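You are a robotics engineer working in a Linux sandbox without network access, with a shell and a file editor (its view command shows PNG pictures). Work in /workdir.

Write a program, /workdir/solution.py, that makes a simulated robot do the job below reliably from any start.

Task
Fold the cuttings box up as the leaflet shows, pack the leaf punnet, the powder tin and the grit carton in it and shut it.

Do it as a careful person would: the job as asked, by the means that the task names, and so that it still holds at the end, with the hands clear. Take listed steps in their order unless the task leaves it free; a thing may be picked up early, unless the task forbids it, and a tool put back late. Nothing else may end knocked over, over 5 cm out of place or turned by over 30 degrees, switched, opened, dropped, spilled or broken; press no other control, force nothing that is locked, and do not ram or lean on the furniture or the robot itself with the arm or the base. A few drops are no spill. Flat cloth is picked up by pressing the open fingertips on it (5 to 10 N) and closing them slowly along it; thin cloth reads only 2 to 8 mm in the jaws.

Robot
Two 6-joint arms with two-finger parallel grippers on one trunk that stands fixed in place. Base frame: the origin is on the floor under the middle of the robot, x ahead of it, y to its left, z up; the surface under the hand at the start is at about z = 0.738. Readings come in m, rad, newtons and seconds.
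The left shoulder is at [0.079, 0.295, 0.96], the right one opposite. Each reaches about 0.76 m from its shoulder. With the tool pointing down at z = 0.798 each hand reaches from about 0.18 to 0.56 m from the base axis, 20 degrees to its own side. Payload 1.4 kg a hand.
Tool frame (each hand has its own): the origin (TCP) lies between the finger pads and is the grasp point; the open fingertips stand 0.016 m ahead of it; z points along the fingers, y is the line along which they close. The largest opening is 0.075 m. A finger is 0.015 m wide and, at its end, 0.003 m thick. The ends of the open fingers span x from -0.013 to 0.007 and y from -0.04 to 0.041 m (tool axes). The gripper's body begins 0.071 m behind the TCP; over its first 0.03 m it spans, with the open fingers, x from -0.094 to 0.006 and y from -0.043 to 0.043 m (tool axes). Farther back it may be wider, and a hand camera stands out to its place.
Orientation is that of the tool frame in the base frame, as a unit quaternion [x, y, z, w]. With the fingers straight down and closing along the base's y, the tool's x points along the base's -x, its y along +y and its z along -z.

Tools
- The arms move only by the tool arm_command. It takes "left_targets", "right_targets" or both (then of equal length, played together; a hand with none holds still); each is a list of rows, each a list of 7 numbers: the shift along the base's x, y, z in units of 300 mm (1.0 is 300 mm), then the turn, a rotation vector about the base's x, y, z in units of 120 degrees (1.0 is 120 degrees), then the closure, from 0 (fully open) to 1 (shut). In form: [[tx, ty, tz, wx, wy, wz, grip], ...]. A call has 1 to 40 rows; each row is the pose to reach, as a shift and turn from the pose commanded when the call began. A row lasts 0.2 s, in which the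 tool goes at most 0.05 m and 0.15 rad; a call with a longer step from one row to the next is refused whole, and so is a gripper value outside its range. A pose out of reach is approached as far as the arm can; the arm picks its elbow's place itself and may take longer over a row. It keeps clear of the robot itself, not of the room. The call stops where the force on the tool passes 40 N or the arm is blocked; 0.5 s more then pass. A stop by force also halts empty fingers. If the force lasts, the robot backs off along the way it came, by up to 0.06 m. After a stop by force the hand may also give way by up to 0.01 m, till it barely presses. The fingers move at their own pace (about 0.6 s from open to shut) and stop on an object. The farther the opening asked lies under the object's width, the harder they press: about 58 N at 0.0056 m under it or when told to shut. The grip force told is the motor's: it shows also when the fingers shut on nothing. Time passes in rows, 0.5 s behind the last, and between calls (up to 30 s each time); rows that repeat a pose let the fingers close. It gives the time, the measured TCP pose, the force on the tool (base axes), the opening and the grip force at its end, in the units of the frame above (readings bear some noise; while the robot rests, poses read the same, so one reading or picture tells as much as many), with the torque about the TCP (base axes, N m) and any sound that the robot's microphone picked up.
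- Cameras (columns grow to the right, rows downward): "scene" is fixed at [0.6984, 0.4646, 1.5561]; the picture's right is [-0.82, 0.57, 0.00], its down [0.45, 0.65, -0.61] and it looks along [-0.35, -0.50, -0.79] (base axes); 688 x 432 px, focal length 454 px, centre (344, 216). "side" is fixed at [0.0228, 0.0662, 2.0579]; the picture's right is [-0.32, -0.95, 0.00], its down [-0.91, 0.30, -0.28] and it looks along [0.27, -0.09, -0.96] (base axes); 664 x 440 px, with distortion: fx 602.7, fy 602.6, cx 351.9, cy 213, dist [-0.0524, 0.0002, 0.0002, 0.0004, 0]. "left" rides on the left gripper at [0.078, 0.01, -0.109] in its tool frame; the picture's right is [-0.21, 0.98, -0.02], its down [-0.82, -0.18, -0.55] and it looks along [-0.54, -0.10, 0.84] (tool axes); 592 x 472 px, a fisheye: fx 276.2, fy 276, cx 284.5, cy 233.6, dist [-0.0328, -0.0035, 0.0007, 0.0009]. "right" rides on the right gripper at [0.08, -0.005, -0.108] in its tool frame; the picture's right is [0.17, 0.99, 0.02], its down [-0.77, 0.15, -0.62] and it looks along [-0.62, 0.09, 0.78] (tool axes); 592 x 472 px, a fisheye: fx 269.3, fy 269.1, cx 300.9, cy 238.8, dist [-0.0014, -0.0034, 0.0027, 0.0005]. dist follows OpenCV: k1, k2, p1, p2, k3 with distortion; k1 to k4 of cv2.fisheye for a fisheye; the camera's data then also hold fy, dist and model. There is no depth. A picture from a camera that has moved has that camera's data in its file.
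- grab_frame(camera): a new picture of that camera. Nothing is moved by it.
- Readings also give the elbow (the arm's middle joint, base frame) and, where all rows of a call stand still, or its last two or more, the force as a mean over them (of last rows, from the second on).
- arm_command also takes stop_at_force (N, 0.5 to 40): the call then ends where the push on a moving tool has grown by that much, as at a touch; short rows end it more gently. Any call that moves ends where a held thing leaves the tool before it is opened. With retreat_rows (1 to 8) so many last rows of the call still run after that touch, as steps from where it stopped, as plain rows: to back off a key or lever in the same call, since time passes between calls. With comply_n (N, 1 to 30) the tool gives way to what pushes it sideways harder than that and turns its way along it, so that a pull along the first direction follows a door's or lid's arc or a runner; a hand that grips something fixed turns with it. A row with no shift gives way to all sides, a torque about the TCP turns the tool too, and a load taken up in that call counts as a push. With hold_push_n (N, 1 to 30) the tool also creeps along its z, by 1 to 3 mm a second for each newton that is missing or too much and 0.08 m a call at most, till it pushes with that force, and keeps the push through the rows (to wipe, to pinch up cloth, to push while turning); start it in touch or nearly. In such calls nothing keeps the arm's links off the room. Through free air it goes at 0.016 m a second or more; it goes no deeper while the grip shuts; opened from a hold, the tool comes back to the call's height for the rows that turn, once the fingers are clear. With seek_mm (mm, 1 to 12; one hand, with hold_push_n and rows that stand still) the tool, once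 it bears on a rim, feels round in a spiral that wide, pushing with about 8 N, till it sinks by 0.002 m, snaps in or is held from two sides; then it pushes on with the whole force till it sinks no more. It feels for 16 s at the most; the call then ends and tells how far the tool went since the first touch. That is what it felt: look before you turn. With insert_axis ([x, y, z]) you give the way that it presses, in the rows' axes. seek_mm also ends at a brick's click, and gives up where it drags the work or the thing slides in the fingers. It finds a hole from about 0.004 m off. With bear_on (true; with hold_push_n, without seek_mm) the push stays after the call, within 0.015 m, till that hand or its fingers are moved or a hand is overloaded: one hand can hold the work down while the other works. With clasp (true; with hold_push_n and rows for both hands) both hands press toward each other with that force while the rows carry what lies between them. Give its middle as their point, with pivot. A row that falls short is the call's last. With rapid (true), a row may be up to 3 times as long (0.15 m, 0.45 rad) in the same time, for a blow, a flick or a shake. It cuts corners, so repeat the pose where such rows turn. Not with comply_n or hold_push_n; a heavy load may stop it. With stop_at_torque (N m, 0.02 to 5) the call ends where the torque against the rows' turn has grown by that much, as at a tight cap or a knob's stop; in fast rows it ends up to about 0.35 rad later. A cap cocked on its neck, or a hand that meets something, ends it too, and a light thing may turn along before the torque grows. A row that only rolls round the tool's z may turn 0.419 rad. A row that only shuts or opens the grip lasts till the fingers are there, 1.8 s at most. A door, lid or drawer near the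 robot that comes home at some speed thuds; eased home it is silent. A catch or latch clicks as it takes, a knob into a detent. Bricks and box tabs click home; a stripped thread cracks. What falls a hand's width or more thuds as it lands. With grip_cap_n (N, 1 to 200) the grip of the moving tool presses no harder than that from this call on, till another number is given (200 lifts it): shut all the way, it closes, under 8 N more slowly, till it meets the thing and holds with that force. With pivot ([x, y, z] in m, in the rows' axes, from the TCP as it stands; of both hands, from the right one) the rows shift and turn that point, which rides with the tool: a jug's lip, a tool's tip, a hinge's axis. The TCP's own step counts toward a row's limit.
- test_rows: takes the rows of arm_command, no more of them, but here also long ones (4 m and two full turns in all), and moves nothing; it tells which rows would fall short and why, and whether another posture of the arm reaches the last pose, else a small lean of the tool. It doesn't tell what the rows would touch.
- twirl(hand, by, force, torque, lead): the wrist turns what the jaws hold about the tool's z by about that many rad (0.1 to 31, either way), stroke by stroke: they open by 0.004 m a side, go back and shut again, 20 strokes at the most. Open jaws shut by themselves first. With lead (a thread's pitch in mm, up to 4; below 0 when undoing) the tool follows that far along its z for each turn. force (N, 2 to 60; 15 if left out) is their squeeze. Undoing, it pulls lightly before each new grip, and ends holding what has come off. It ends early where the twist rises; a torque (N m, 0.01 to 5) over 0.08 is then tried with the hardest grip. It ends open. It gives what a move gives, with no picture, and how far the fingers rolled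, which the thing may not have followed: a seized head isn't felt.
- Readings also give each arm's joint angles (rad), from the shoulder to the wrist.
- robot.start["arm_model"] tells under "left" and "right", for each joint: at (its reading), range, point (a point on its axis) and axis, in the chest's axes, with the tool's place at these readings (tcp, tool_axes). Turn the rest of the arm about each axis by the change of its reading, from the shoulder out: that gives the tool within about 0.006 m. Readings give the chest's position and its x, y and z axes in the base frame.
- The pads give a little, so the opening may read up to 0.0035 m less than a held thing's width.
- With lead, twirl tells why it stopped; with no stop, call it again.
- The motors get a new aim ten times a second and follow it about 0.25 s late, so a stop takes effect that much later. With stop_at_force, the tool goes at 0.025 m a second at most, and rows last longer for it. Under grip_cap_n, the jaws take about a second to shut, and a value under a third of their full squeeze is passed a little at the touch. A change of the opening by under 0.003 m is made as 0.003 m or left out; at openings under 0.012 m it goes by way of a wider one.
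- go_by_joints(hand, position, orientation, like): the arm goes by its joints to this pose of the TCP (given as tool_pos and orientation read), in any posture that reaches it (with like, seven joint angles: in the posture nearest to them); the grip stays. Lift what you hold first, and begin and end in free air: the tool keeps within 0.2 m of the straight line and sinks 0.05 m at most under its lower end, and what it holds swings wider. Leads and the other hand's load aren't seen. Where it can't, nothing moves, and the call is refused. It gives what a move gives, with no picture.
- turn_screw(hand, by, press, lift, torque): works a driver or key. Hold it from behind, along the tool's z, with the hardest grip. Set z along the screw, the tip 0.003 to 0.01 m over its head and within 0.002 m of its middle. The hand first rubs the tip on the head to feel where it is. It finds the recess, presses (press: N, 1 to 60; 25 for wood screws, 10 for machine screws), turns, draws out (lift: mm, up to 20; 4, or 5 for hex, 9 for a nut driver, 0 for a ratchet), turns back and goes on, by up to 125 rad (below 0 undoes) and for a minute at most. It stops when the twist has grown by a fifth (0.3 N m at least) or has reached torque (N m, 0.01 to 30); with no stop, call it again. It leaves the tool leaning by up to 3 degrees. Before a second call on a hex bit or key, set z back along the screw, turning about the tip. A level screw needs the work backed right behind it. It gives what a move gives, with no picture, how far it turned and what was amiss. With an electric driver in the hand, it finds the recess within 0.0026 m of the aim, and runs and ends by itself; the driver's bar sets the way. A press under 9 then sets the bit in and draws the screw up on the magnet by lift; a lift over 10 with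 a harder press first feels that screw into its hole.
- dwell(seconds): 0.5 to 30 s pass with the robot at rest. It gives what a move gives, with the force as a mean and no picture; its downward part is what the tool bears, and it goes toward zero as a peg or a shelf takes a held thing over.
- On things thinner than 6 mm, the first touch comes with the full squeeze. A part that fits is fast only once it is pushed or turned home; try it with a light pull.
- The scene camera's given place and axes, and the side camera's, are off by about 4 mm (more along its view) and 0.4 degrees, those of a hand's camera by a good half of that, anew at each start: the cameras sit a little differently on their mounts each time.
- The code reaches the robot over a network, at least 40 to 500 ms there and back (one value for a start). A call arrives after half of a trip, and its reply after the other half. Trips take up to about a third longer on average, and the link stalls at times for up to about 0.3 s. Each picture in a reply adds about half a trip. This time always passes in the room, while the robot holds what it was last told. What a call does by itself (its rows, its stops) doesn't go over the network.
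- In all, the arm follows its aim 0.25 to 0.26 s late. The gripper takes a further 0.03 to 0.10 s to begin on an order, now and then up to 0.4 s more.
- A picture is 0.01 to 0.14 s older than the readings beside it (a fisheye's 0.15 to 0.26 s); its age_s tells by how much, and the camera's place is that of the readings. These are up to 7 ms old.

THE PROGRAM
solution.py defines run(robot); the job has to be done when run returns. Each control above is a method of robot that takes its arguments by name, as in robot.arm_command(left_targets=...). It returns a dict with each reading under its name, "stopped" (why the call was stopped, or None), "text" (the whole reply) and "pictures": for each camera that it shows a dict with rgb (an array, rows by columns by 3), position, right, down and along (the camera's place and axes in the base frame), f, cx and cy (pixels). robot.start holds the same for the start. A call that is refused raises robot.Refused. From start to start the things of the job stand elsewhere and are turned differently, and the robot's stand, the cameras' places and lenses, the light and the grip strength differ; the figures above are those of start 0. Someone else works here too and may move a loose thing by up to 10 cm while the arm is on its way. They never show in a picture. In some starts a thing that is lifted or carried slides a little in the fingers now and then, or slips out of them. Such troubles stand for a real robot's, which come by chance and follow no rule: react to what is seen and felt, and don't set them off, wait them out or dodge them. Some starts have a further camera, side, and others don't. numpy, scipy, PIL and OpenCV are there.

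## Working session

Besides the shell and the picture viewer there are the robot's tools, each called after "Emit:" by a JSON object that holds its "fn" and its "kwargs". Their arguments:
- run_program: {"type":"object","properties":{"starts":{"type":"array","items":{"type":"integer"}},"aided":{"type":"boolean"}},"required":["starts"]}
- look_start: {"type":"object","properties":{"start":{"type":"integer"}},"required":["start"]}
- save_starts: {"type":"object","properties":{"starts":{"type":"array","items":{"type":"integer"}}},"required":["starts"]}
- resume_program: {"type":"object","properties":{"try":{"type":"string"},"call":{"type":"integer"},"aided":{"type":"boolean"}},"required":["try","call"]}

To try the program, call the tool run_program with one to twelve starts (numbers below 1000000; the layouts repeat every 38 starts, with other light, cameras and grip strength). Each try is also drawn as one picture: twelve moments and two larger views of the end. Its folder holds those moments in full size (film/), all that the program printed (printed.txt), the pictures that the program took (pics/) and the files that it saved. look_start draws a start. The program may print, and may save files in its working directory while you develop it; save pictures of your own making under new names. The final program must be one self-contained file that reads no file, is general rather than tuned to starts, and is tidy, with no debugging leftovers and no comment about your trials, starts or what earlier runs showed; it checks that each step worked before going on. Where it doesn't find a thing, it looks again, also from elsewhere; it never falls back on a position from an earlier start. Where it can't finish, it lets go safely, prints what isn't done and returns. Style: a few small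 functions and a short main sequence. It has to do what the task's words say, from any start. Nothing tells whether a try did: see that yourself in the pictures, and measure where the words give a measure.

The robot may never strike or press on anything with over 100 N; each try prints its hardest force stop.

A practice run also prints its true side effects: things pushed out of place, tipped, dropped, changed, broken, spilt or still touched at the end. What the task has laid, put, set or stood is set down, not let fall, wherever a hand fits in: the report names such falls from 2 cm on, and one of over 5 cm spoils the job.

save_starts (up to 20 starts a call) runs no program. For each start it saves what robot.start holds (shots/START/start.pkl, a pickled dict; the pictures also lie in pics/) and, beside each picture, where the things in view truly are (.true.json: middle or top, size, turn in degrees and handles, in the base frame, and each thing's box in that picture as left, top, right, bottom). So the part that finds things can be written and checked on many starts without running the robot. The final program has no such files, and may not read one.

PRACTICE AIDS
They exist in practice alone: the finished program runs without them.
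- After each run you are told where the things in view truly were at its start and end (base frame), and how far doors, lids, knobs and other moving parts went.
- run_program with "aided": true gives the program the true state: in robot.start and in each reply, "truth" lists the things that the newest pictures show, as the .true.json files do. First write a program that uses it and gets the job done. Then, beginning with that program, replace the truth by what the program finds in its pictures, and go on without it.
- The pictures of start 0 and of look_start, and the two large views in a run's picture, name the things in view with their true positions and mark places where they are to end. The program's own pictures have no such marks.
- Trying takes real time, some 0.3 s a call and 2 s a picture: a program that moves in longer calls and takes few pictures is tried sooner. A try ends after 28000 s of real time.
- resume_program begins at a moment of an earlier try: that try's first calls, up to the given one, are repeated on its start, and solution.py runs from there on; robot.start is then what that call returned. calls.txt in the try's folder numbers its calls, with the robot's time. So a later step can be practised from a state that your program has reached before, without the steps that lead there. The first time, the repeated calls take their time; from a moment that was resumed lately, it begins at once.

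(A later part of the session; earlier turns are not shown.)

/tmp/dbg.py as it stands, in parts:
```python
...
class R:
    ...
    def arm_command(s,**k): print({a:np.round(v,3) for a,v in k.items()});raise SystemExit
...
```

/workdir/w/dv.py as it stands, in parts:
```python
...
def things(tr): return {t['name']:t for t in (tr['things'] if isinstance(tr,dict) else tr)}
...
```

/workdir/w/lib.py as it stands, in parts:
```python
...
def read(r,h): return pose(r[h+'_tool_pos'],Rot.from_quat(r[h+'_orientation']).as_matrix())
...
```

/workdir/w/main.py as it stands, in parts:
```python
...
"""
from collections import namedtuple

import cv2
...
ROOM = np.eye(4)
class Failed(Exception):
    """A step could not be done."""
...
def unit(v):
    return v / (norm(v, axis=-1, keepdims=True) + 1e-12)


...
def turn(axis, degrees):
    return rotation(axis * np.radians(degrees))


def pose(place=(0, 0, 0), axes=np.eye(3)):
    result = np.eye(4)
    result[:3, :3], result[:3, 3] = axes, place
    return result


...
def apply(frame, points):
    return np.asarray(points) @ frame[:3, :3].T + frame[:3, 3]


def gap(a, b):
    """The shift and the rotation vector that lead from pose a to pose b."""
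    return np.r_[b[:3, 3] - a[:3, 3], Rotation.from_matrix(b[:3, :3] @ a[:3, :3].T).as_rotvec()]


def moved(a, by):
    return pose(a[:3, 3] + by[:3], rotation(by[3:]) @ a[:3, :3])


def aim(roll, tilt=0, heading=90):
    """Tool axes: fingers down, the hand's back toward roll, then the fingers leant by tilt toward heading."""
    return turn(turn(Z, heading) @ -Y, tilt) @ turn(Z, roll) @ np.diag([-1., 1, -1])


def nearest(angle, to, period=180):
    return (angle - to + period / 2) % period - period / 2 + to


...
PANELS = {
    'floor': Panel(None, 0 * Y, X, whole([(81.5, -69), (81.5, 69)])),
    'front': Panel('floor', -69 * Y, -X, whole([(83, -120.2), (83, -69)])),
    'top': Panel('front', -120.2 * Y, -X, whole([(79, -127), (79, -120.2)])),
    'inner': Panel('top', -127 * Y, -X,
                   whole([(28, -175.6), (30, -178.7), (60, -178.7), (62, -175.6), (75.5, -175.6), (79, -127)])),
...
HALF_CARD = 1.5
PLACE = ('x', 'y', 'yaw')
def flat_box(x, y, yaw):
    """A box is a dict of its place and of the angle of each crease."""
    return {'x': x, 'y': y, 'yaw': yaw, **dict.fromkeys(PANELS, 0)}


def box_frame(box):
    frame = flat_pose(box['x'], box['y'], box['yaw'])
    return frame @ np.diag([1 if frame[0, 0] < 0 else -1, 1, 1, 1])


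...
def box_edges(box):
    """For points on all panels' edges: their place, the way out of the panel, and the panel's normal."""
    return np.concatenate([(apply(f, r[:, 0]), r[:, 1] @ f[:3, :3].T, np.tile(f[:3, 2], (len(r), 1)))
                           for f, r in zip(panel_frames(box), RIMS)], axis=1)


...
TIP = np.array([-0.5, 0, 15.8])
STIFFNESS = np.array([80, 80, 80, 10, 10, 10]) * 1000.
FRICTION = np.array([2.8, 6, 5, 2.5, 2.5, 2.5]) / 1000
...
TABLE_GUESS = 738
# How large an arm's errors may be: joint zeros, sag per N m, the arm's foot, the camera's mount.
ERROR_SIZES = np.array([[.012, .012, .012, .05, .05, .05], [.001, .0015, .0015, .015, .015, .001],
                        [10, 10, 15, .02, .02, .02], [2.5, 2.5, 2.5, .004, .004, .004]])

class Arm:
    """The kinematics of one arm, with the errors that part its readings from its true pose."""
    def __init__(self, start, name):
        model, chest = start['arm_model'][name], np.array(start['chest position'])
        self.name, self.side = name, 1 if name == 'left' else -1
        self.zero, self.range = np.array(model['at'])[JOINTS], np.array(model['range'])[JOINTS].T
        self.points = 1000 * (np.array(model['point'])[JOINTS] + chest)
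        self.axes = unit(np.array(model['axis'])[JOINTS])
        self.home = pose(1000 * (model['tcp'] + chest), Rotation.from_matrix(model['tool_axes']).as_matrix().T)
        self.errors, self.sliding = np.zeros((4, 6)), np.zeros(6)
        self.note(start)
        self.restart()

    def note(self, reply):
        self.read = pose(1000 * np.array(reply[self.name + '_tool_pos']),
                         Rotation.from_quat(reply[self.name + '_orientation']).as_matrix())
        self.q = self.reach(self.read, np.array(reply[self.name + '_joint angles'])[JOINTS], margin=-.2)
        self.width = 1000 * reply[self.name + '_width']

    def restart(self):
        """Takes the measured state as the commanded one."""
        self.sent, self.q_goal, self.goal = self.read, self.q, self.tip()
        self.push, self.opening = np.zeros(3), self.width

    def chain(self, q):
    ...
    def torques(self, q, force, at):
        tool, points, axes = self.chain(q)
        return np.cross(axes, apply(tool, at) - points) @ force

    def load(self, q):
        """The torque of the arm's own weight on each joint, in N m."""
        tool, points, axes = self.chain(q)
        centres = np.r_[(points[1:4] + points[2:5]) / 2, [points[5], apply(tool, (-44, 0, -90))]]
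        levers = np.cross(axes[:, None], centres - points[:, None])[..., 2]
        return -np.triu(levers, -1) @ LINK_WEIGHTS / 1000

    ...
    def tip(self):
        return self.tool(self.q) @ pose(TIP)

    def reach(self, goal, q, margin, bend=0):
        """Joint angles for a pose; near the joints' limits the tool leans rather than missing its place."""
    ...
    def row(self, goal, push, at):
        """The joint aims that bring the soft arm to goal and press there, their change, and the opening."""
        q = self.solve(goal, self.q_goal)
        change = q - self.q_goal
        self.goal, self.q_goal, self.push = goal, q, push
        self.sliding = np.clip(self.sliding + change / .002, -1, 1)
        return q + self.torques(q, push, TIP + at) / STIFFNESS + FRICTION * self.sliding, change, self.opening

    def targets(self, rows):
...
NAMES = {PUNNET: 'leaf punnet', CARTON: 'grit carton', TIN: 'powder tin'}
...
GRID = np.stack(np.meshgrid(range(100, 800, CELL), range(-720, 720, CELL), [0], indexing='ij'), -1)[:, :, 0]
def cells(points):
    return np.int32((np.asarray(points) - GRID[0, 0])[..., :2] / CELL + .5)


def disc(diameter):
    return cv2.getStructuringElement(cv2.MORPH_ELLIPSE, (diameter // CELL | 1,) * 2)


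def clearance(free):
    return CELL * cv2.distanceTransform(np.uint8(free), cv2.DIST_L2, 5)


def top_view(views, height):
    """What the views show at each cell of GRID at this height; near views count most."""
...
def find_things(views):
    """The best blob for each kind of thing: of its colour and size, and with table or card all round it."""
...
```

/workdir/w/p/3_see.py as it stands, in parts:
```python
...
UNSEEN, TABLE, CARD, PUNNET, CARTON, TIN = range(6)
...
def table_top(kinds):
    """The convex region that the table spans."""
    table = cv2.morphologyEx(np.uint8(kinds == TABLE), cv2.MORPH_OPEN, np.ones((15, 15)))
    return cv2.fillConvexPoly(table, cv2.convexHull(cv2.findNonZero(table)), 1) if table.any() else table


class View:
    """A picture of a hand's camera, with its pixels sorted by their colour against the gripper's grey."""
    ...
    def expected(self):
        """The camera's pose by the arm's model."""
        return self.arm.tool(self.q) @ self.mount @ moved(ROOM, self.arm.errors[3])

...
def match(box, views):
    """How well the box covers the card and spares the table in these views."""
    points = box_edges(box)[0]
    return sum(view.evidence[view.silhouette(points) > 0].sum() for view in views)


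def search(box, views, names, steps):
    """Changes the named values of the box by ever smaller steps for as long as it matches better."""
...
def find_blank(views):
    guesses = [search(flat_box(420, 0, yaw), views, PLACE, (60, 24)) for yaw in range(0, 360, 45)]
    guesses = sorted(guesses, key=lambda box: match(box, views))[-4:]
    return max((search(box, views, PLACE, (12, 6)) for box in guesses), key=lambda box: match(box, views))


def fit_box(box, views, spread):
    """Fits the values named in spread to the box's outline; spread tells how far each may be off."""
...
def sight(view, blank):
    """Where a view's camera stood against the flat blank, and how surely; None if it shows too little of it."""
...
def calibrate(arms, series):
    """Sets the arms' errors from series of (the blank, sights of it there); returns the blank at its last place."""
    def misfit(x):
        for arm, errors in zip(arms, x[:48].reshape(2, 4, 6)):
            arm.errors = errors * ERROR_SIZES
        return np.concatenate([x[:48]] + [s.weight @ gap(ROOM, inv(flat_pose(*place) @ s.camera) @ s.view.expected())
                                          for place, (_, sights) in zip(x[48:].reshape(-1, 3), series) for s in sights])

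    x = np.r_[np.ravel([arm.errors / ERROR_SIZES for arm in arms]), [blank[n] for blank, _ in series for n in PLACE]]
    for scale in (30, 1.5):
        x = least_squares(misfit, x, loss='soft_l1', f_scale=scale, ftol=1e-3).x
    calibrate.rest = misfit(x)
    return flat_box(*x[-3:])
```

View /workdir/w/a.png

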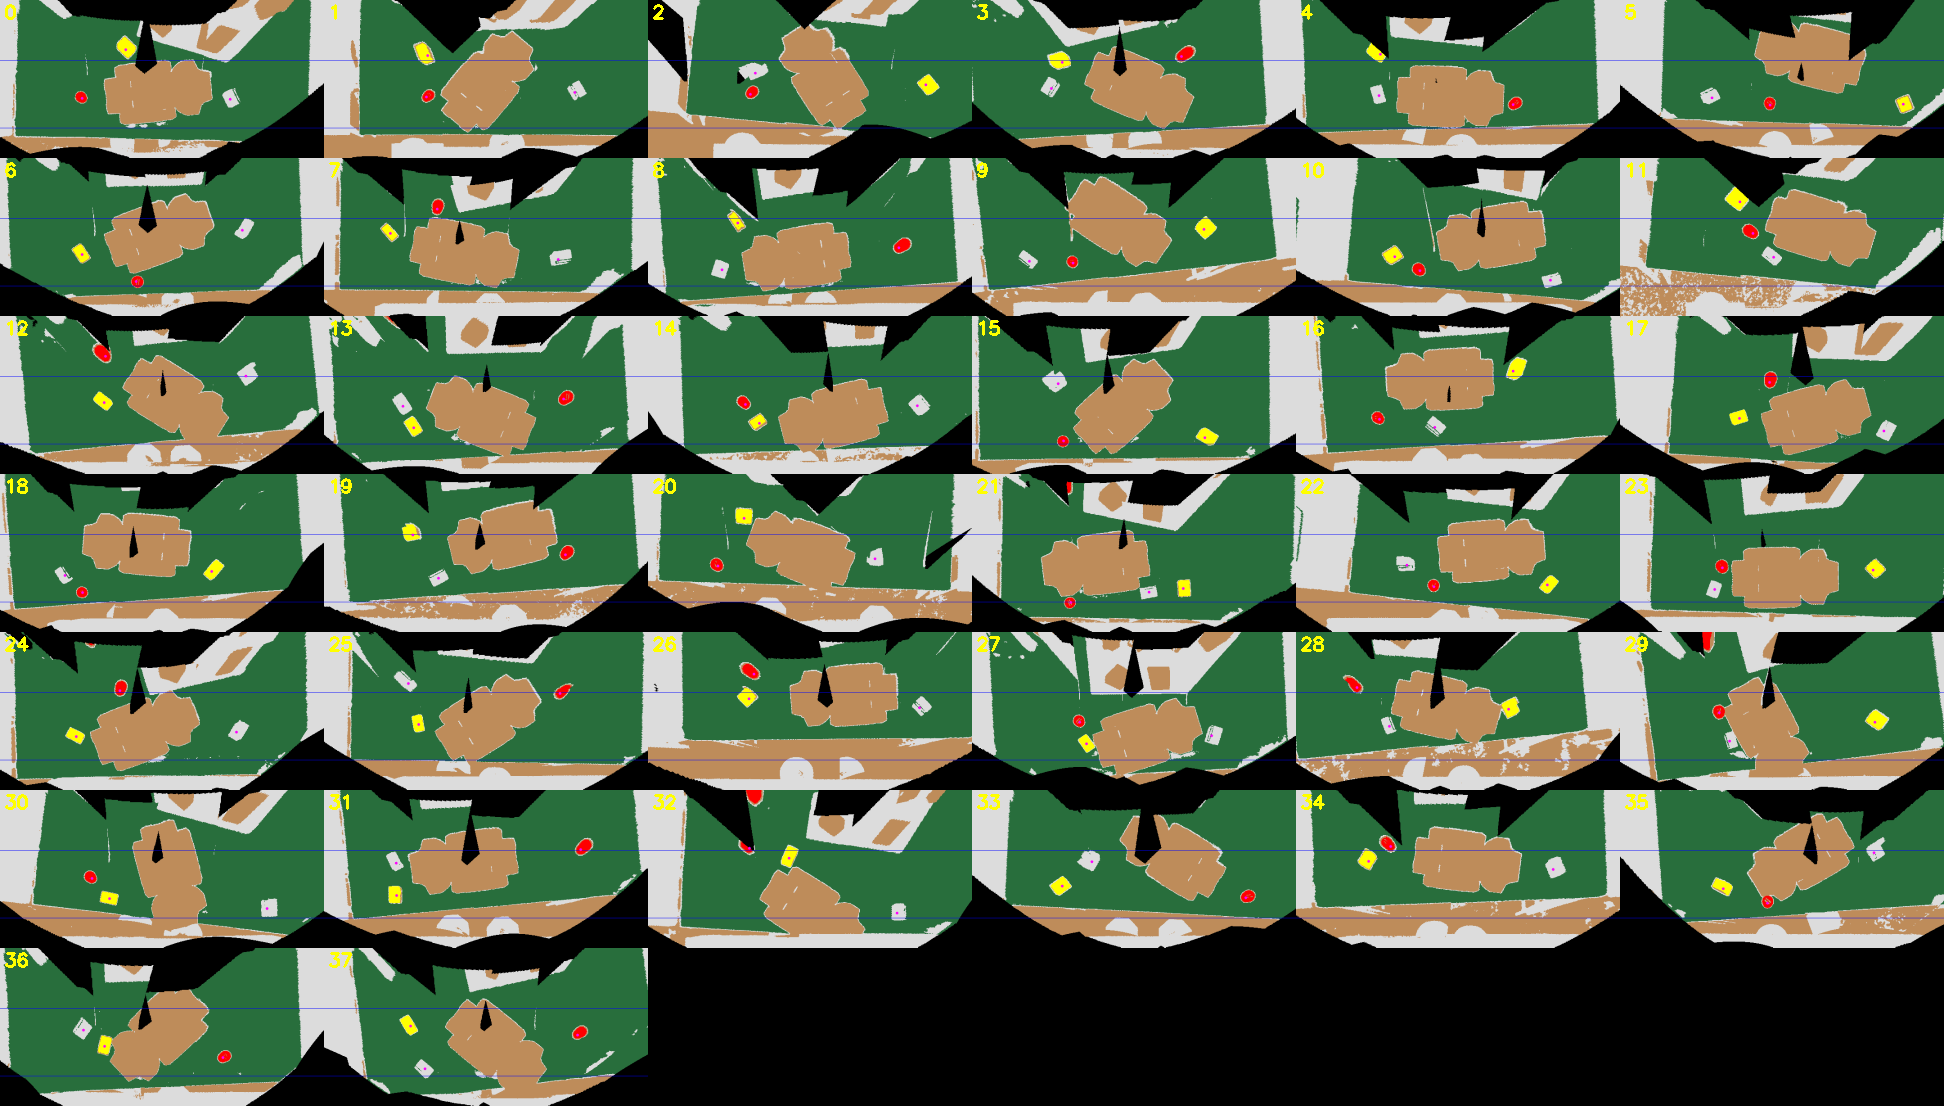

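```bash
cd /workdir; cat > w/p/5_move.py <<'E'
# ---------------------------------------------------------------- moving and looking

# A pose on a hand's way: the tool's point `at` (from the shut fingertips) is at `place` and presses with `push`.
Way = namedtuple('Way', 'place axes opening push at seconds', defaults=(None, 0 * Z, 0 * Z, 0))
ROW_TIME, MOST_ROWS = .2, 40


class Stopped(Failed):
    """The robot stopped a move."""


def stay(way, seconds):
    return way._replace(seconds=seconds)


class Job:
    """The robot and what it knows of the box and the things. `fore` is the arm at the box's front."""

    def __init__(self, robot):
        self.robot, self.arms = robot, [Arm(robot.start, name) for name in ('left', 'right')]
        self.box, self.things, self.series, self.clicks = flat_box(380, 45, 180), {}, [], 0

    @property
    def frame(self):
        return box_frame(self.box)

    @property
    def fore(self):
        return self.arms[int(self.frame[1, 1] > 0)]

    @property
    def rear(self):
        return self.arms[int(self.frame[1, 1] <= 0)]

    def go(self, arm, *ways, **options):
        self.move({arm: ways}, **options)

    def both(self, *pairs, **options):
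        self.move(dict(zip((self.fore, self.rear), zip(*pairs))), **options)

    def move(self, paths, frame=None, speed=120, spin=35, **options):
        """Leads arms together through their ways, which are in the box frame unless another is given."""
        frame = self.frame if frame is None else frame
        mirror = np.diag([1, np.sign(np.linalg.det(frame)), 1, 1])
        rows = {arm: [] for arm in paths}
        for ways in zip(*paths.values()):
            legs, times = [], [ROW_TIME]
            for arm, way in zip(paths, ways):
                at, push = apply(mirror, way.at), frame[:3, :3] @ way.push
                first = arm.goal @ pose(at)
                change = gap(first, frame @ pose(way.place, way.axes) @ mirror)
                legs.append((arm, at, first, change, arm.push, push))
                times += [way.seconds, norm(change[:3]) / speed, np.degrees(norm(change[3:])) / spin,
                          norm(push - arm.push) / 20]
                if way.opening not in (None, arm.opening):
                    times.append(.4 + abs(way.opening - arm.opening) / 45)
                    arm.opening = way.opening
            count = int(np.ceil(max(times) / ROW_TIME - 1e-6))
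            for arm, at, first, change, before, push in legs:
                rows[arm] += [arm.row(moved(first, t * change) @ pose(-at), before + t * (push - before), at)
                              for t in np.arange(1, count + 1) / count]
        for i in range(0, len(rows[arm]), MOST_ROWS):
            self.send({arm: rows[arm][i:i + MOST_ROWS] for arm in rows}, options)

    def send(self, rows, options):
        """Plays rows. Where card merely leaves the jaws the robot stops too; then both arms go on as they were."""
        targets = {arm.name + '_targets': arm.targets(rows[arm]) for arm in rows}
        strides = [norm(np.diff(t[:, :6], axis=0, prepend=0).reshape(-1, 2, 3), axis=2) for t in targets.values()]
        reply = self.robot.arm_command(**{name: t.tolist() for name, t in targets.items()},
                                       rapid=bool(np.any(np.concatenate(strides) > (.16, .069))), **options)
        self.clicks += reply['text'].count('click')
        for arm in self.arms:
            arm.note(reply)
        why = reply['stopped']
        if why and 'left the tool' in why:
            done = int(re.search(r'\d+', why + ' 1').group()) - 1
            rest = {arm: rows[arm][done:] + rows[arm][-1:] for arm in rows}
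            count = max(map(len, rest.values()))
            for arm in self.arms:
                arm.sent = arm.read
            self.send({arm: rest.get(arm, [arm.last_row] * count) for arm in self.arms}, {})
        elif why:
            for arm in self.arms:
                arm.restart()
            raise Stopped(why)

    def rise(self, *arms, height=80, loosen=0):
        """Takes the push off these hands, opens them by `loosen`, and lifts them straight up."""
        paths = {}
        for arm in arms:
            place, axes = arm.goal[:3, 3], arm.goal[:3, :3]
            paths[arm] = (Way(place, axes, min(75, arm.width + loosen) if loosen else None),
                          Way((*place[:2], max(height, place[2])), axes))
        self.move(paths, ROOM)

    def park(self, *arms):
        self.rise(*arms)
        self.move({arm: [Way((0, -210, 130), aim(150)) if arm is self.fore else Way((0, 310, 130), aim(210))]
                   for arm in arms}, speed=200)

    def see(self, ways, frame=None):
        self.move({arm: (way, stay(way, .6)) for arm, way in ways.items()}, frame, speed=180)
        return [View(self.robot.grab_frame(camera=arm.name)['pictures'][arm.name], arm) for arm in ways]

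    def see_box(self, height=130):
        self.rise(*self.arms, height=height - 30)
        return self.see({self.fore: Way((0, -75, height), aim(90), 0), self.rear: Way((0, 225, height), aim(270), 0)})

    def look(self, hoped, height=130):
        """Sees where the box is and how far the creases in `hoped` are folded, then parks both hands."""
        for extra in (0, 60):
            views = self.see_box(height + extra)
            box = search({**self.box, **hoped}, views, PLACE, (24, 12, 4))
            for name in [*hoped] * 2:
                box = max(({**box, name: angle} for angle in (box[name], *range(-6, 125, 6))),
                          key=lambda trial: match(trial, views) - 2 * abs(trial[name] - hoped[name]))
            box = search(box, views, PLACE, (4, 2))
            spread = {**dict.fromkeys([*PANELS][1:], 2), **dict.fromkeys(hoped, 5), 'x': 5, 'y': 5, 'yaw': 2}
            box, fitted = fit_box(box, views, spread)
            if fitted > 120:
                self.box = box
                return self.park(*self.arms)
        raise Failed('the box cannot be made out')

    def until(self, done, act, hoped, what, height=130):
        """Acts and looks until done() holds."""
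        for _ in range(4):
            try:
                act()
            except Stopped:
                self.rise(*self.arms, height=height, loosen=10)
            self.look(hoped, height)
            if done():
                return
        raise Failed(what)


E
cat > w/p/6_ready.py <<'E'
# ---------------------------------------------------------------- getting ready

MIDDLE = np.array([0, 30, 3.])


def survey(job, shift=0):
    """Pictures of the whole work area."""
    job.rise(*job.arms, height=120)
    return [view for x, y, tilt in ((330, 150, 0), (420, 150, 20), (420, 360, 20), (330, 360, 0))
            for view in job.see({arm: Way((x + shift / 2, arm.side * (y + shift), 200), aim(0, tilt, 0), 0)
                                 for arm in job.arms}, ROOM)]


def learn_arms(job, blank, views):
    """Finds the arms' errors and the blank's place from views of it; tells whether both hands saw enough of it."""
    sights = [s for s in (sight(view, blank) for view in views) if s]
    if any(sum(s.view.arm is arm for s in sights) < 2 for arm in job.arms):
        return False
    job.series.append((blank, sights))
    job.box = calibrate(job.arms, job.series)
    for view in views:
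        view.camera = view.expected()
    return True


def look_round(job):
    """Finds the blank and the three things; returns a map of the table."""
    for shift in (0, 50, -30):
        views = survey(job, shift)
        if learn_arms(job, find_blank(views), views):
            job.things.update(find_things(views))
            if len(job.things) == len(NAMES):
                return top_view(views, 0)
    raise Failed('the blank or one of the things was not found')


def work_place(job, ground):
    """Where the blank is best folded: across the robot's front, on the table and short of what stands behind."""
    band = np.isin(ground, (TABLE, CARD, CARTON, TIN)) & (table_top(ground) > 0)
    band |= norm(GRID - job.things[PUNNET].place, axis=-1) < 65
    band = cv2.morphologyEx(np.uint8(band), cv2.MORPH_CLOSE, disc(16))[:, abs(GRID[0, :, 1]) < 180].all(1)
    taken = GRID[~band, 0, 0]
    near, far = taken[taken < 400].max(initial=100), taken[taken > 480].min(initial=800)
    yaw = nearest(0, job.box['yaw'])
    work_place.limits = near, far
    return flat_box(np.clip(np.clip(385, near + 95, far - 155), 365, 412), -45 * np.cos(np.radians(yaw)), yaw)


def handy(places):
    """Whether an upright hand can take a thing there."""
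    return (places[..., 0] > 290) & (np.hypot(places[..., 0] - 60, abs(places[..., 1]) - 300) < 450)


def make_room(job, ground, target):
    """Sets aside the things that lie in the blank's way or are awkward to reach."""
    swept = np.zeros(ground.shape, np.uint8)
    ends = np.r_[box_edges(job.box)[0], box_edges(target)[0]]
    cv2.fillConvexPoly(swept, cv2.convexHull(cells(ends)[:, ::-1].copy()), 1)
    room = clearance(swept == 0)
    for kind in sorted(NAMES, key=lambda k: -abs(job.things[k].place[1])):
        place = job.things[kind].place
        if room[tuple(cells(place))] > job.things[kind].length / 2 + 35 and handy(place):
            continue
        side = np.sign(place[1])
        others = [norm(GRID - thing.place, axis=-1) - 45 for k, thing in job.things.items() if k != kind]
        ground[(norm(GRID - place, axis=-1) < 60) & (table_top(ground) > 0)] = TABLE
        table = cv2.morphologyEx(np.uint8(ground == TABLE), cv2.MORPH_CLOSE, disc(16))
        merit = np.min([clearance(table), room - 40, *others], axis=0).clip(max=60)
        merit -= norm(GRID - (380, 360 * side, 0), axis=-1) / 10 + 1000 * ~(handy(GRID + 15 * X) & handy(GRID - 15 * X))
        spot = GRID.reshape(-1, 3)[merit.argmax()]
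        set_aside(job, kind, spot)


def drag(job, target):
    """Slides the blank toward target under one fingertip of each hand."""
    first, last = apply(job.frame, MIDDLE), apply(box_frame(target), MIDDLE)
    angle = np.clip(target['yaw'] - job.box['yaw'], -40, 40)

    def path(arm):
        spots = [first + t * (last - first) + turn(Z, angle * (t - .5)) @ Y * 105 * arm.side
                 for t in np.linspace(0, 1, 6)]
        axes = aim(-20 * arm.side, 20, -70 * arm.side)
        pulls = 2.5 * unit(np.gradient(spots, axis=0)) - 5 * Z
        return [Way(spots[0] + 60 * Z, axes, 0), Way(spots[0] + 14 * Z, axes), Way(spots[0], axes),
                Way(spots[0], axes, 0, -2 * Z, seconds=.6), Way(spots[0], axes, 0, -5 * Z, seconds=.4),
                *(Way(spot, axes, 0, pull) for spot, pull in zip(spots, pulls)),
                Way(spots[-1], axes, 0, pulls[-1], seconds=.4), Way(spots[-1], axes, 0, -2 * Z, seconds=.4),
                Way(spots[-1] + 15 * Z, axes)]

    job.move({arm: path(arm)[:2] for arm in job.arms}, ROOM)
    job.move({arm: path(arm)[2:] for arm in job.arms}, ROOM, speed=35)


def lay_out_blank(job):
    """Brings the blank to where both hands can work on it, and there learns the arms' errors closely."""
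    ground = look_round(job)
    target = work_place(job, ground)
    make_room(job, ground, target)
    for _ in range(9):
        views = job.see({arm: Way((400, 140 * arm.side, 170), aim(0, 8, 0), 0) for arm in job.arms}, ROOM)
        job.box = fit_box(find_blank(views), views, {'x': 10, 'y': 10, 'yaw': 4})[0]
        job.box['yaw'] = nearest(job.box['yaw'], target['yaw'], 360)
        if all(abs(job.box[name] - target[name]) < most for name, most in zip(PLACE, (6, 12, 2.5))):
            break
        drag(job, target)
    else:
        raise Failed('the blank could not be slid into reach')
    for _ in range(2):
        views = job.see_box()
        for arm, s, y0 in ((job.fore, 1, 0), (job.rear, -1, 130)):
            job.park(*job.arms)
            for x, y, z, roll, tilt in ((0, -110, 70, 0, 0), (-30, -110, 70, 0, 45), (-80, -90, 80, 50, 0),
                                        (-30, 40, 80, 0, 20), (-70, -30, 70, -45, 0), (-70, -60, 80, -90, 30),
                                        (70, -60, 80, -90, 30), (60, -20, 70, -90, 0)):
                views += job.see({arm: Way((x, y0 + s * y, z), aim(180 + s * roll, s * tilt))})
        if learn_arms(job, job.box, views):
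            return job.look({})
    raise Failed('the blank cannot be made out')


E
cat > w/p/55_carry.py <<'E'
# ---------------------------------------------------------------- carrying things

def bearing(arm, place):
    return np.degrees(np.arctan2(*(place - arm.points[0])[1::-1]))


def grasp_for(job, kind):
    """The arm that is nearer to a thing, and its tool axes for taking it across its width."""
    place, heading = job.things[kind][:2]
    arm = job.arms[int(place[1] < 0)]
    roll = bearing(arm, place) if kind == TIN else nearest(heading, bearing(arm, place))
    return arm, aim(roll, np.clip((290 - place[0]) / 4, 0, 16), 180)


def pick(job, kind):
    """Looks at a thing from above and grips it; returns the arm."""
    for attempt in range(8):
        before = job.things[kind]
        arm, axes = grasp_for(job, kind)
        job.rise(*job.arms)
        job.move({a: [Way((380, 270 * a.side, 130), aim(-20 * a.side))] for a in job.arms}, ROOM, speed=200)
        job.go(arm, Way(before.place + 100 * Z, axes, 75), speed=180, grip_cap_n=200)
        thing = find_things(job.see({arm: Way(before.place + 70 * Z, axes)}, ROOM)).get(kind)
        job.things[kind] = thing or find_things(survey(job, 25 * (attempt % 3))).get(kind, before)
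        if thing is None or norm(thing.place - before.place) > 20 or grasp_for(job, kind)[0] is not arm:
            continue
        axes = axes @ turn(Z, 0 if kind == TIN else nearest(before.heading - thing.heading, 0))
        job.go(arm, Way(thing.place + 45 * Z, axes, min(75, thing.width + 22)), Way(thing.place + 7 * Z, axes),
               frame=ROOM, speed=50)
        job.go(arm, Way(thing.place + 7 * Z, axes, 0, seconds=2.5), frame=ROOM, grip_cap_n=8)
        if abs(arm.width - thing.width) < 12 and arm.tip()[2, 3] < 14:
            return arm
        job.rise(arm, loosen=20)
    raise Failed(f'the {NAMES[kind]} could not be picked up')


def set_down(job, arm, place, axes, frame=None):
    """Lowers what a hand holds and lets go of it; tells whether it came down all the way."""
    job.go(arm, Way(place + 22 * Z, axes), frame=frame)
    job.go(arm, Way(place, axes), Way(place, axes, None, -.7 * Z, seconds=.6), frame=frame, speed=25)
    if arm.tip()[2, 3] > place[2] + 9:
        return False
    job.go(arm, Way(place, axes, arm.width + 7, seconds=1.2), Way(place + 50 * Z, axes), frame=frame, speed=60)
    return True


def set_aside(job, kind, spot):
    """Moves a thing low over the table to a free spot."""
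    for _ in range(4):
        arm = pick(job, kind)
        held, width = arm.tip(), arm.width
        place, swivel = held[:3, 3], bearing(arm, spot) - bearing(arm, held[:3, 3])
        end, axes = spot + place[2] * Z, turn(Z, swivel) @ held[:3, :3]
        job.go(arm, Way(place + 38 * Z, held[:3, :3]), Way(end + 38 * Z, axes), frame=ROOM, speed=100)
        kept = arm.width > width - 8
        set_down(job, arm, end, axes, ROOM)
        job.rise(arm, loosen=10)
        if kept:
            job.things[kind] = job.things[kind]._replace(place=spot, heading=job.things[kind].heading + swivel)
            return
    raise Failed(f'the {NAMES[kind]} could not be set aside')


E
cat > w/p/7_fold.py <<'E'
# ---------------------------------------------------------------- folding

def hold_down(job, arm, y, axes, force=24, height=75):
    spot = np.array([0, y, 3])
    job.go(arm, Way(spot + height * Z, axes, 0), Way(spot + 12 * Z, axes))
    job.go(arm, Way(spot, axes), Way(spot, axes, 0, -2 * Z, seconds=.4), Way(spot, axes, 0, -force * Z), speed=30)


def nip(job, arm, crease, out, length, axes):
    """Starts a fold: one finger presses behind the crease, the other grips the panel's edge, and the hand rocks."""
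    axis, finger, spot = np.cross(out, Z), np.sign(axes[:, 1] @ out), crease - 5 * out + HALF_CARD * Z

    def way(angle, span, opening, force=0, height=0, share=0, seconds=0):
        rock = turn(axis, angle)
        return Way(spot + height * Z + rock @ out * span * share, rock @ axes, opening,
                   -force * Z - .2 * max(force - 4, 0) * out, finger * span * (share - .5) * Y, seconds)

    span, wide = length + 5, length + 10
    job.go(arm, way(-3, wide, wide, height=70), way(-3, wide, wide, height=12))
    job.go(arm, way(-3, wide, wide), way(-3, wide, wide, 2, share=.2, seconds=.4), way(-3, wide, wide, 26, share=.2),
           way(-3, span, 0, 26, share=.2, seconds=1), speed=30, grip_cap_n=10)
    job.go(arm, way(14, span, 0, 26), way(14, span, 0, 26, seconds=4), *[way(22, span, 0, 26, seconds=2)] * 2, spin=20)
    job.go(arm, way(15, span, 0, 26), way(15, span, span + 8, 3, seconds=.4), way(15, span + 8, None),
           way(15, span + 8, None, height=30), way(0, span + 8, None, height=70))


def swing(job, arm, crease, out, length, axes, lean, angle, seconds, moment, last):
    """Lifts a started panel on one fingertip and holds it overfolded, so that it springs back to about upright."""
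    axis, edge, opening = np.cross(out, Z), length * out - HALF_CARD * Z, 48
    tilt = turn(axis, -lean)
    at = (-6 * np.sign(axes[2, 0].round(2)), opening / 2 * np.sign(axes[:, 1] @ out), 0)

    def way(place, push=0 * Z):
        return Way(crease + place, tilt @ axes, opening, push, at)

    def under(fold, effort=0, off=0, height=0):
        return way(turn(axis, fold) @ edge - 11 * tilt @ Z + off * out + height * Z,
                   -effort * moment / length * turn(axis, -20 - lean) @ out)

    def behind(fold, effort):
        return way(turn(axis, fold) @ (edge - 11 * out), effort * moment / (length - 11) * turn(axis, fold) @ Z)

    job.go(arm, under(15, 0, 12, 70), under(15, 0, 12, 10))
    job.go(arm, under(15, 0, 10), under(15, 0, -3), speed=30)
    job.go(arm, under(18, .6), under(35, 1.2), speed=30)
    job.go(arm, under(55, 1.05), under(90 - lean, 1.05), speed=40)
    job.go(arm, *(behind(fold, 1.1) for fold in range(100, angle - 10, 20)), stay(behind(angle, last), .4),
           stay(behind(angle, last), seconds), speed=40)
    job.go(arm, behind(.85 * angle, .5), behind(.68 * angle, .1), behind(.53 * angle, 0),
           way(turn(axis, angle / 2) @ edge + 15 * Z + 8 * out), speed=50)
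    job.rise(arm)


def raise_sides(job):
    def flat():
        return [s for s in (-1, 1) if job.box['side', s] < 74]

    def act():
        for s in flat()[::-1]:
            if job.box['side', s] < 14:
                nip(job, job.fore, np.array([81.5 * s, -20, HALF_CARD]), s * X, 51, aim(90))
        job.go(job.fore, Way((-120, -50, 90), aim(90, 30)))
        hold_down(job, job.rear, 45, aim(270, -38))
        for s in flat():
            swing(job, job.fore, np.array([81.5 * s, -40, HALF_CARD]), s * X, 51, aim(90, 30),
                  lean=7 + 2 * s, angle=146, seconds=8, moment=160, last=2.6)

    job.until(lambda: not flat(), act, {('side', -1): 85, ('side', 1): 85}, 'the sides are not up')


def fold_ear(job, arm, s, end):
    """Pinches an ear and turns it in, well past the right angle to which it springs back."""
    first = max(job.box['ear', s, end], 0)

    def way(fold, opening, height=30, off=0, lead=0):
        place = (81.5 * s, 66 * end, 0) + turn(Z, fold * s * end) @ (off * s, 46 * end, height)
        return Way(place, aim(180 + (fold + lead - 90) * s * end), opening)

    job.go(arm, way(first, 54, 70, 6, 10 + 10 * s), way(first, 54, 30, 6, 10 + 10 * s))
    job.go(arm, way(first + 8 + 8 * s, 0, 30, 2, 2 + 2 * s), grip_cap_n=20)
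    job.go(arm, *(way(fold, 0) for fold in np.linspace(first + 23, 143, 7)), stay(way(143, 0), 6))
    job.go(arm, way(120, 0), way(95, 0), way(86, 0), way(86, 16), way(86, 16, 70))


def fold_ears(job, end):
    def out():
        return [s for s in (-1, 1) if job.box['ear', s, end] < 60]

    def act():
        if end < 0:
            hold_down(job, job.rear, 145, aim(270, -35), 20)
        else:
            hold_down(job, job.fore, -95, aim(180, 30))
        for s in out():
            fold_ear(job, job.fore if end < 0 else job.rear, s, end)

    job.until(lambda: not out(), act, {('ear', -1, end): 84, ('ear', 1, end): 84}, 'the ears are not folded in')


def fold_ears_in(job):
    fold_ears(job, -1)
    fold_ears(job, 1)


def outer_finger(y, z, tilt, opening, push=(0, 0)):
    """A way of the fore hand's finger that is farther from the lid."""
    return Way((0, y, z), aim(180, tilt), opening, (0, *push), opening / 2 * Y)


def lift_front(job):
    """Gets a finger under the inner wall, lifts the front wall by it and starts the crease at the wall's top."""
    def arc(y, z, radius, angle, tilt, moment=140):
        cos, sin = np.cos(np.radians(angle)), np.sin(np.radians(angle))
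        return outer_finger(y - radius * cos, z + radius * sin, tilt, 42, np.array([sin, cos]) * moment / radius)

    arm = job.fore
    job.go(arm, outer_finger(-190, 40, 20, 42), outer_finger(-190, 12, 20, 42), grip_cap_n=200)
    job.go(arm, outer_finger(-186, 3.5, 20, 42), outer_finger(-173, 3.5, 20, 42), speed=30)
    job.go(arm, outer_finger(-172, 5, 20, 42, (1.5, .5)), outer_finger(-168, 19, 20, 42, (1.3, .5)), speed=30)
    job.go(arm, *(arc(-69, HALF_CARD, *point) for point in (
        (98, 25, 20), (94, 40, 25), (84, 55, 35), (76, 72, 40), (72, 86, 40), (71, 97, 40))), speed=40)
    job.go(arm, *(stay(arc(-69, 53, 22, angle, 90 - .4 * angle, 170), 1) for angle in (125, 145, 165, 185)), speed=30)
    job.go(arm, *(stay(arc(-64, 53, 22, angle, 10, 170), 1.4) for angle in (205, 225, 225, 225)), speed=30)
    job.go(arm, arc(-66, 53, 30, 220, 10, 50), arc(-66, 53, 40, 190, 20, 0), arc(-66, 53, 50, 160, 30, 0),
           outer_finger(-50, 115, 30, 42), speed=50)


def lock_front(job):
    """One finger backs the front wall while the other folds the inner wall over the ears and presses it home."""
    def fork(angle, radius, tilt, push, wall=-70.5, shut=False):
        _, y, z = (0, -66, 54) + turn(X, -angle) @ Y * -radius
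        cos, sin = np.cos(np.radians(tilt)), np.sin(np.radians(tilt))
        span = (y - wall) / cos if tilt > 0 else (y - wall) * cos + (z - 53) * sin
        return Way((0, y, z), aim(180, tilt), 0 if shut else span, (0, *push), -span / 2 * Y, 2 * shut)

    arm = job.fore
    job.go(arm, outer_finger(-160, 110, 30, 42), outer_finger(-160, 28, 60, 50), grip_cap_n=200)
    job.go(arm, outer_finger(-125, 32, 60, 50, (.3, 0)), outer_finger(-100, 36, 60, 50, (1, -.5)),
           outer_finger(-79, 33, 58, 50, (2, -1)), speed=35)
    job.go(arm, fork(150, 28, 42, (1.5, -2), -78), fork(175, 28, 30, (1, -3.5), -77), speed=30)
    for way in (fork(200, 31, 12, (1, -5), -75), fork(220, 38, -3, (1, -5), -73), fork(238, 45, -15, (0, -4), -72)):
        job.go(arm, way, speed=30)
    for angle, radius, tilt, down, grip in ((250, 42, -15, 0, 15), (262, 39, -12, 0, 30), (262, 37, 0, 0, 30),
                                            (262, 37, 0, 10, 8)):
        job.go(arm, fork(angle, radius, tilt, (0, -down), shut=True), speed=30, grip_cap_n=grip)
    job.go(arm, stay(outer_finger(-76, 18, 0, 20), 2), outer_finger(-80, 80, 0, 28))


def fold_front(job):
    def act():
        if job.box['front'] + job.box['top'] + job.box['inner'] < 14:
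            nip(job, job.fore, np.array([0, -127, HALF_CARD]), -Y, 48.6, aim(180), (16, 26, 34))
        hold_down(job, job.rear, 40, aim(270, -42))
        if job.box['top'] < 25:
            lift_front(job)
        lock_front(job)

    job.until(lambda: job.clicks >= 2 and job.box['front'] > 85, act, {'front': 90, 'top': 85, 'inner': 95},
              'the front wall is not locked')


def raise_wings_and_flap(job):
    def flat():
        return [s for s in (-1, 1) if job.box['wing', s] < 87]

    def act():
        for s in flat()[::-1]:
            if job.box['wing', s] < 14:
                nip(job, job.rear, np.array([77 * s, 200, HALF_CARD]), s * X, 43, aim(270))
        if job.box['flap'] < 14:
            nip(job, job.rear, np.array([0, 248, HALF_CARD]), Y, 43, aim(180))
        job.go(job.rear, Way((0, 300, 100), aim(270, -36)))
        hold_down(job, job.fore, 145, aim(180, 20), height=100)
        for s in flat():
            swing(job, job.rear, np.array([77 * s, 208, HALF_CARD]), s * X, 43, aim(270, -36),
                  lean=6 + s, angle=168, seconds=1, moment=120, last=1.6)
        if job.box['flap'] < 66:
            job.go(job.rear, Way((0, 310, 100), aim(180, -15)))
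            swing(job, job.rear, np.array([0, 248, HALF_CARD]), Y, 43, aim(180),
                  lean=15, angle=135, seconds=2, moment=130, last=1.1)

    job.until(lambda: not flat() and job.box['flap'] >= 66, act, {('wing', -1): 93, ('wing', 1): 93, 'flap': 77},
              "the lid's wings and flap are not up")


E
cat > w/p/8_shut.py <<'E'
# ---------------------------------------------------------------- packing and shutting

def put_in(job, kind, x, y):
    """Carries a thing to its spot in the box; if it does not go down there, sets it back where it lay."""
    arm = pick(job, kind)
    held, width = arm.tip(), arm.width
    place, axes = held[:3, 3], held[:3, :3]
    s = 1 if arm is job.rear else -1
    gate, slot = Way((0, 80 + 230 * s, 78), aim(180 + 30 * s)), aim(180 if kind == CARTON else 180 + 90 * s)
    job.go(arm, Way((*place[:2], 45), axes), frame=ROOM)
    job.go(arm, gate, Way((x, y, 78), slot))
    if arm.width > width - 8 and not set_down(job, arm, np.array([x, y, place[2] + 2 * HALF_CARD]), slot):
        job.go(arm, Way((x, y, 78), slot), gate)
        job.go(arm, Way((*place[:2], 45), axes), frame=ROOM)
        set_down(job, arm, place, axes, ROOM)
        job.rise(arm, loosen=10)


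def packed(job, kind):
    """Looks into the box for a thing."""
    job.park(*job.arms)
    for arm, way in ((job.fore, Way((0, 65, 100), aim(90), 75)), (job.rear, Way((0, -60, 100), aim(270), 75))):
        thing = find_things(job.see({arm: way})).get(kind)
        job.park(arm)
        if thing:
            job.things[kind] = thing
            return all(abs(apply(inv(job.frame), thing.place)[:2]) < (55, 48))
    return False


def pack(job):
    end = np.sign(apply(inv(job.frame), job.things[TIN].place)[1])
    for kind, x, y in ((PUNNET, -36, 2), (CARTON, 31, 4 - 23 * end), (TIN, 31, 4 + 29 * end)):
        for _ in range(4):
            put_in(job, kind, x, y)
            if packed(job, kind):
                break
        else:
            raise Failed(f'the {NAMES[kind]} is not packed')
    job.look({})


def on_lid(angle, distance, off=1):
    """A place over the lid's outside, with the back wall upright, and the direction into the lid there."""
    axes = turn(X, 90 + angle)
    return (0, 69, 52.5) + axes @ (0, distance, -HALF_CARD - off), axes @ Z


def start_back_wall(job):
    """One hand holds the front wall while the other lifts the lid by a wing, so that it stays off the table."""
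    def wall(height, opening, force=0):
        return Way((-38, -66, height), aim(180, 12, 0), opening, -force * Z)

    def wing(angle, opening=0, height=0, effort=0):
        lift = turn(X, angle)
        return Way((75, 69, HALF_CARD + height) + lift @ (0, 130, 26), aim(270, .2 * angle - 12), opening,
                   effort * lift @ (0, .5, 1.2))

    job.go(job.fore, wall(80, 30), wall(32, 30))
    job.go(job.fore, stay(wall(32, 0), 1.6), wall(32, 0, 8), grip_cap_n=20)
    job.go(job.rear, wing(0, 26, 50), wing(0, 26))
    job.go(job.rear, stay(wing(0), 1.6), grip_cap_n=12)
    job.go(job.rear, *(wing(angle, effort=1) for angle in (15, 35, 52, 64)), stay(wing(64, effort=1), 8), speed=60)
    job.go(job.rear, wing(50, effort=.7), wing(37), stay(wing(37, 20), 1), wing(37, 20, 40), speed=60)
    job.go(job.rear, Way((90, 300, 160), aim(220, -30)))
    job.go(job.fore, wall(32, 0), wall(32, 24), wall(70, 24))


def raise_back_wall(job):
    """The fore hand backs the box while the rear hand pushes the back wall upright and the lid half over."""
    def stop(force, y=-72, z=40):
        return outer_finger(y, z, 60, 0, (force, -.3 * force))

    def under(radius, angle, tilt, effort=1):
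        lift = turn(X, angle)
        return Way((0, 69, HALF_CARD) + lift @ Y * radius, aim(180, -tilt), 56,
                   effort * lift @ (0, -.7, 160 / radius), 28 * Y)

    def over(angle, tilt):
        place, inward = on_lid(angle, 42, 1.5)
        return Way(place, aim(180, -tilt), 56, 3.3 * inward, 28 * Y)

    job.go(job.rear, Way((0, 290, 80), aim(180, -65), 56, at=28 * Y), grip_cap_n=200)
    job.go(job.fore, stop(0, -95, 65), stop(0, -85), grip_cap_n=200)
    job.both((stop(0, -80), under(150, 24, 65, 0)), (stop(1), under(95, 38, 65, .3)), speed=50)
    job.both((stop(2), under(84, 55, 63)), (stop(2), under(82, 75, 60)), speed=40)
    job.both((stop(3), over(28, 60)), speed=40)
    job.both((stop(2), over(44, 58)), (stop(1), over(57, 52)), speed=30)


def tuck_lid(job):
    """The rear hand holds the back wall while the fore hand cups the lid's end, tucks the flap in and presses."""
    def back(push, down=1, tilt=62, opening=56):
        return Way((0, 71.5, 37), aim(180, -tilt), opening, (0, -push, -down), -opening / 2 * Y)

    def cup(angle, distance, push=0, down=0, tilt=16, off=1, opening=40):
        return Way(on_lid(angle, distance, off)[0], aim(180, tilt), opening, (0, push, -down), -opening / 2 * Y)

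    job.go(job.rear, back(1.5, 3.5, 46), speed=30)
    job.go(job.fore, outer_finger(-125, 52, 60, 0), outer_finger(-115, 155, 60, 40), cup(36, 112))
    job.both((cup(48, 110), back(1.5, 3, 46)), (cup(57, 106, 1, 1.5), back(2, 2, 48)), speed=30)
    job.both((cup(61, 93, 3.5, 2.5), back(3.5)), speed=20)
    job.both((cup(67, 93, 3.3, 4), back(3.4)), speed=20)
    job.both((cup(75, 93, 3, 5, 12), back(3.2)), speed=20)
    job.both((cup(81, 94, 1, 5, -4), back(2.5)), speed=20)
    job.both((cup(90, 98, 0, 8, -12), back(3, 0)), (stay(cup(90, 98, 0, 8, -12), 5), back(3, 0)), speed=20)
    job.go(job.rear, back(0, 0, 62, 62), Way((0, 120, 110), aim(180, -50)))
    job.park(job.rear)
    job.go(job.fore, cup(90, 98, tilt=-12, opening=46), cup(90, 98, tilt=-12, off=40, opening=46), speed=30)


def shut(job):
    def act():
        if job.box['back'] < 14:
            start_back_wall(job)
        raise_back_wall(job)
        tuck_lid(job)

    job.until(lambda: job.box['back'] > 83 and job.box['back'] + job.box['lid'] > 176, act,
              {'back': 88, 'lid': 92, 'flap': 88}, 'the lid is not shut', height=190)


STEPS = (('laying out the blank', lay_out_blank), ('sides up', raise_sides), ('ears in', fold_ears_in),
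         ('front wall up and locked', fold_front), ('wings and flap up', raise_wings_and_flap),
         ('packing', pack), ('back wall up and lid shut', shut))


def run(robot):
    job = Job(robot)
    for number, (_, step) in enumerate(STEPS):
        try:
            step(job)
        except (Failed, robot.Refused) as why:
            print(f'Stopped: {why}. Not done: {", ".join(name for name, _ in STEPS[number:])}.')
            with suppress(Failed, robot.Refused):
                job.rise(*job.arms, height=150, loosen=10)
            return
    print('The box is folded, packed and shut.')
E
python - <<'E'
def sub(f,*pairs):
    f='/workdir/w/p/'+f;s=open(f).read()
    for a,b in pairs:
        assert s.count(a)==1,(f,a,s.count(a));s=s.replace(a,b)
    open(f,'w').write(s)
sub('1_geo.py',("from collections import namedtuple\n","import re\nfrom collections import namedtuple\nfrom contextlib import suppress\n"))
sub('2_arm.py',("        self.push, self.opening = np.zeros(3), self.width\n","        self.push, self.opening, self.last_row = np.zeros(3), self.width, (self.q, 0, self.width)\n"),
("        return q + self.torques(q, push, TIP + at) / STIFFNESS + FRICTION * self.sliding, change, self.opening\n",
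"        aims = q + self.torques(q, push, TIP + at) / STIFFNESS + FRICTION * self.sliding\n        self.last_row = aims, 0, self.opening\n        return aims, change, self.opening\n"),
("""# How large an arm's errors may be: joint zeros, sag per N m, the arm's foot, the camera's mount.
ERROR_SIZES = np.array([[.012, .012, .012, .05, .05, .05], [.001, .0015, .0015, .015, .015, .001],
                        [10, 10, 15, .02, .02, .02], [2.5, 2.5, 2.5, .004, .004, .004]])""",
"""# An arm's errors, as they are in the mean and how much they vary: joint zeros, sag per N m, its foot, its camera.
USUAL_ERRORS = np.array([[0, 0, .007, 0, 0, 0], [0, .0012, .0005, .011, .016, 0], [0, 0, 0, 0, -.02, 0], [0] * 6])
ERROR_SIZES = np.array([[.01, .01, .012, .045, .045, .045], [.0001, .0005, .0005, .004, .007, .001],
                        [7, 7, 12, .008, .01, .01], [2.3, 2.3, 2.5, .004, .004, .004]])"""),
("np.zeros((4, 6)), np.zeros(6)","USUAL_ERRORS, np.zeros(6)"))
sub('3_see.py',("arm.errors = errors * ERROR_SIZES","arm.errors = USUAL_ERRORS + errors * ERROR_SIZES"),
("    x = np.r_[np.ravel([arm.errors / ERROR_SIZES for arm in arms]), [blank[n] for blank, _ in series for n in PLACE]]","    x = np.r_[np.zeros(48), [blank[name] for blank, _ in series for name in PLACE]]"))
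sub('7_fold.py',("def nip(job, arm, crease, out, length, axes):","def nip(job, arm, crease, out, length, axes, rocks=(14, 22)):"),
("    job.go(arm, way(14, span, 0, 26), way(14, span, 0, 26, seconds=4), *[way(22, span, 0, 26, seconds=2)] * 2, spin=20)\n",
"    for angle in rocks:\n        job.go(arm, way(angle, span, 0, 26, seconds=1.6), way(angle, span, 0, 26, seconds=2.6))\n"))
E
mv w/p/55_carry.py w/p/5z_carry.py; ./mk; grep -n "^# -----" w/main.py; wc -l w/main.py
cat > w/sub.py <<'E'
import glob,os
def sub(*pairs):
    for a,b in zip(pairs[::2],pairs[1::2]):
        hits=[(f,open(f).read()) for f in glob.glob('/workdir/w/p/*.py')];hits=[(f,s) for f,s in hits if a in s]
        assert sum(s.count(a) for f,s in hits)==1,(a,[f for f,s in hits])
        f,s=hits[0];open(f,'w').write(s.replace(a,b))
    os.system('/workdir/mk')
E
python - <<'E'
import pickle
L=pickle.load(open('/workdir/runs/056_start8/log.pkl','rb'));e=L['log'][-1]
print(type(e['truth']));t=e['truth']['things'] if isinstance(e['truth'],dict) else e['truth']
print(t[0],t[1],t[-1]);print([k for k in e['r']]);print(e['r']['text'][-300:])
E
```

```text
25:# ---------------------------------------------------------------- geometry
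71:# ---------------------------------------------------------------- the box
143:# ---------------------------------------------------------------- the arms
256:# ---------------------------------------------------------------- seeing
430:# ---------------------------------------------------------------- the table and the things on it
482:# ---------------------------------------------------------------- moving and looking
619:# ---------------------------------------------------------------- carrying things
682:# ---------------------------------------------------------------- getting ready
802:# ---------------------------------------------------------------- folding
988:# ---------------------------------------------------------------- packing and shutting
1125 w/main.py
<class 'list'>
{'name': 'cuttings box', 'centre': [0.378, -0.045, 0.738], 'size': [0.163, 0.138, 0.003], 'yaw': 1.0, 'tilt': 0, 'foot_top_z': [0.736, 0.739]} {'name': 'powder tin', 'centre': [0.341, -0.074, 0.75], 'size': [0.048, 0.048, 0.022], 'yaw': 44.0, 'tilt': 0, 'foot_top_z': [0.739, 0.762]} {'name': 'box leaflet', 'centre': [0.743, 0.017, 0.869], 'size': [0.42, 0.193, 0.265], 'yaw': -81.0, 'tilt': 0, 'foot_top_z': [0.736, 1.002]}
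['stopped', 'text', 'clock', 'left_tool_pos', 'left_orientation', 'left_contact_force', 'left_ft_torque', 'left_width', 'left_grasp_force', 'left_joint angles', 'left_elbow', 'right_tool_pos', 'right_orientation', 'right_contact_force', 'right_ft_torque', 'right_width', 'right_grasp_force', 'right_joint angles', 'right_elbow', "right joints allow a turn about the tool's z of", 'chest position', 'chest axes', 'truth']
0.0463
right_grasp_force: 0.1
right_joint angles: [0.188, 0.372, 0.0, 1.756, 0.972, 1.56, -0.33]
right_elbow: [0.1739, -0.2779, 1.206]
right joints allow a turn about the tool's z of: [2.443, -1.745]
chest position: [-0.0001, 0.0, 0.96]
chest axes: [[1.0, 0.0, 0.0], [0.0, 1.0, 0.0], [0.0, 0.0, 1.0]]
```

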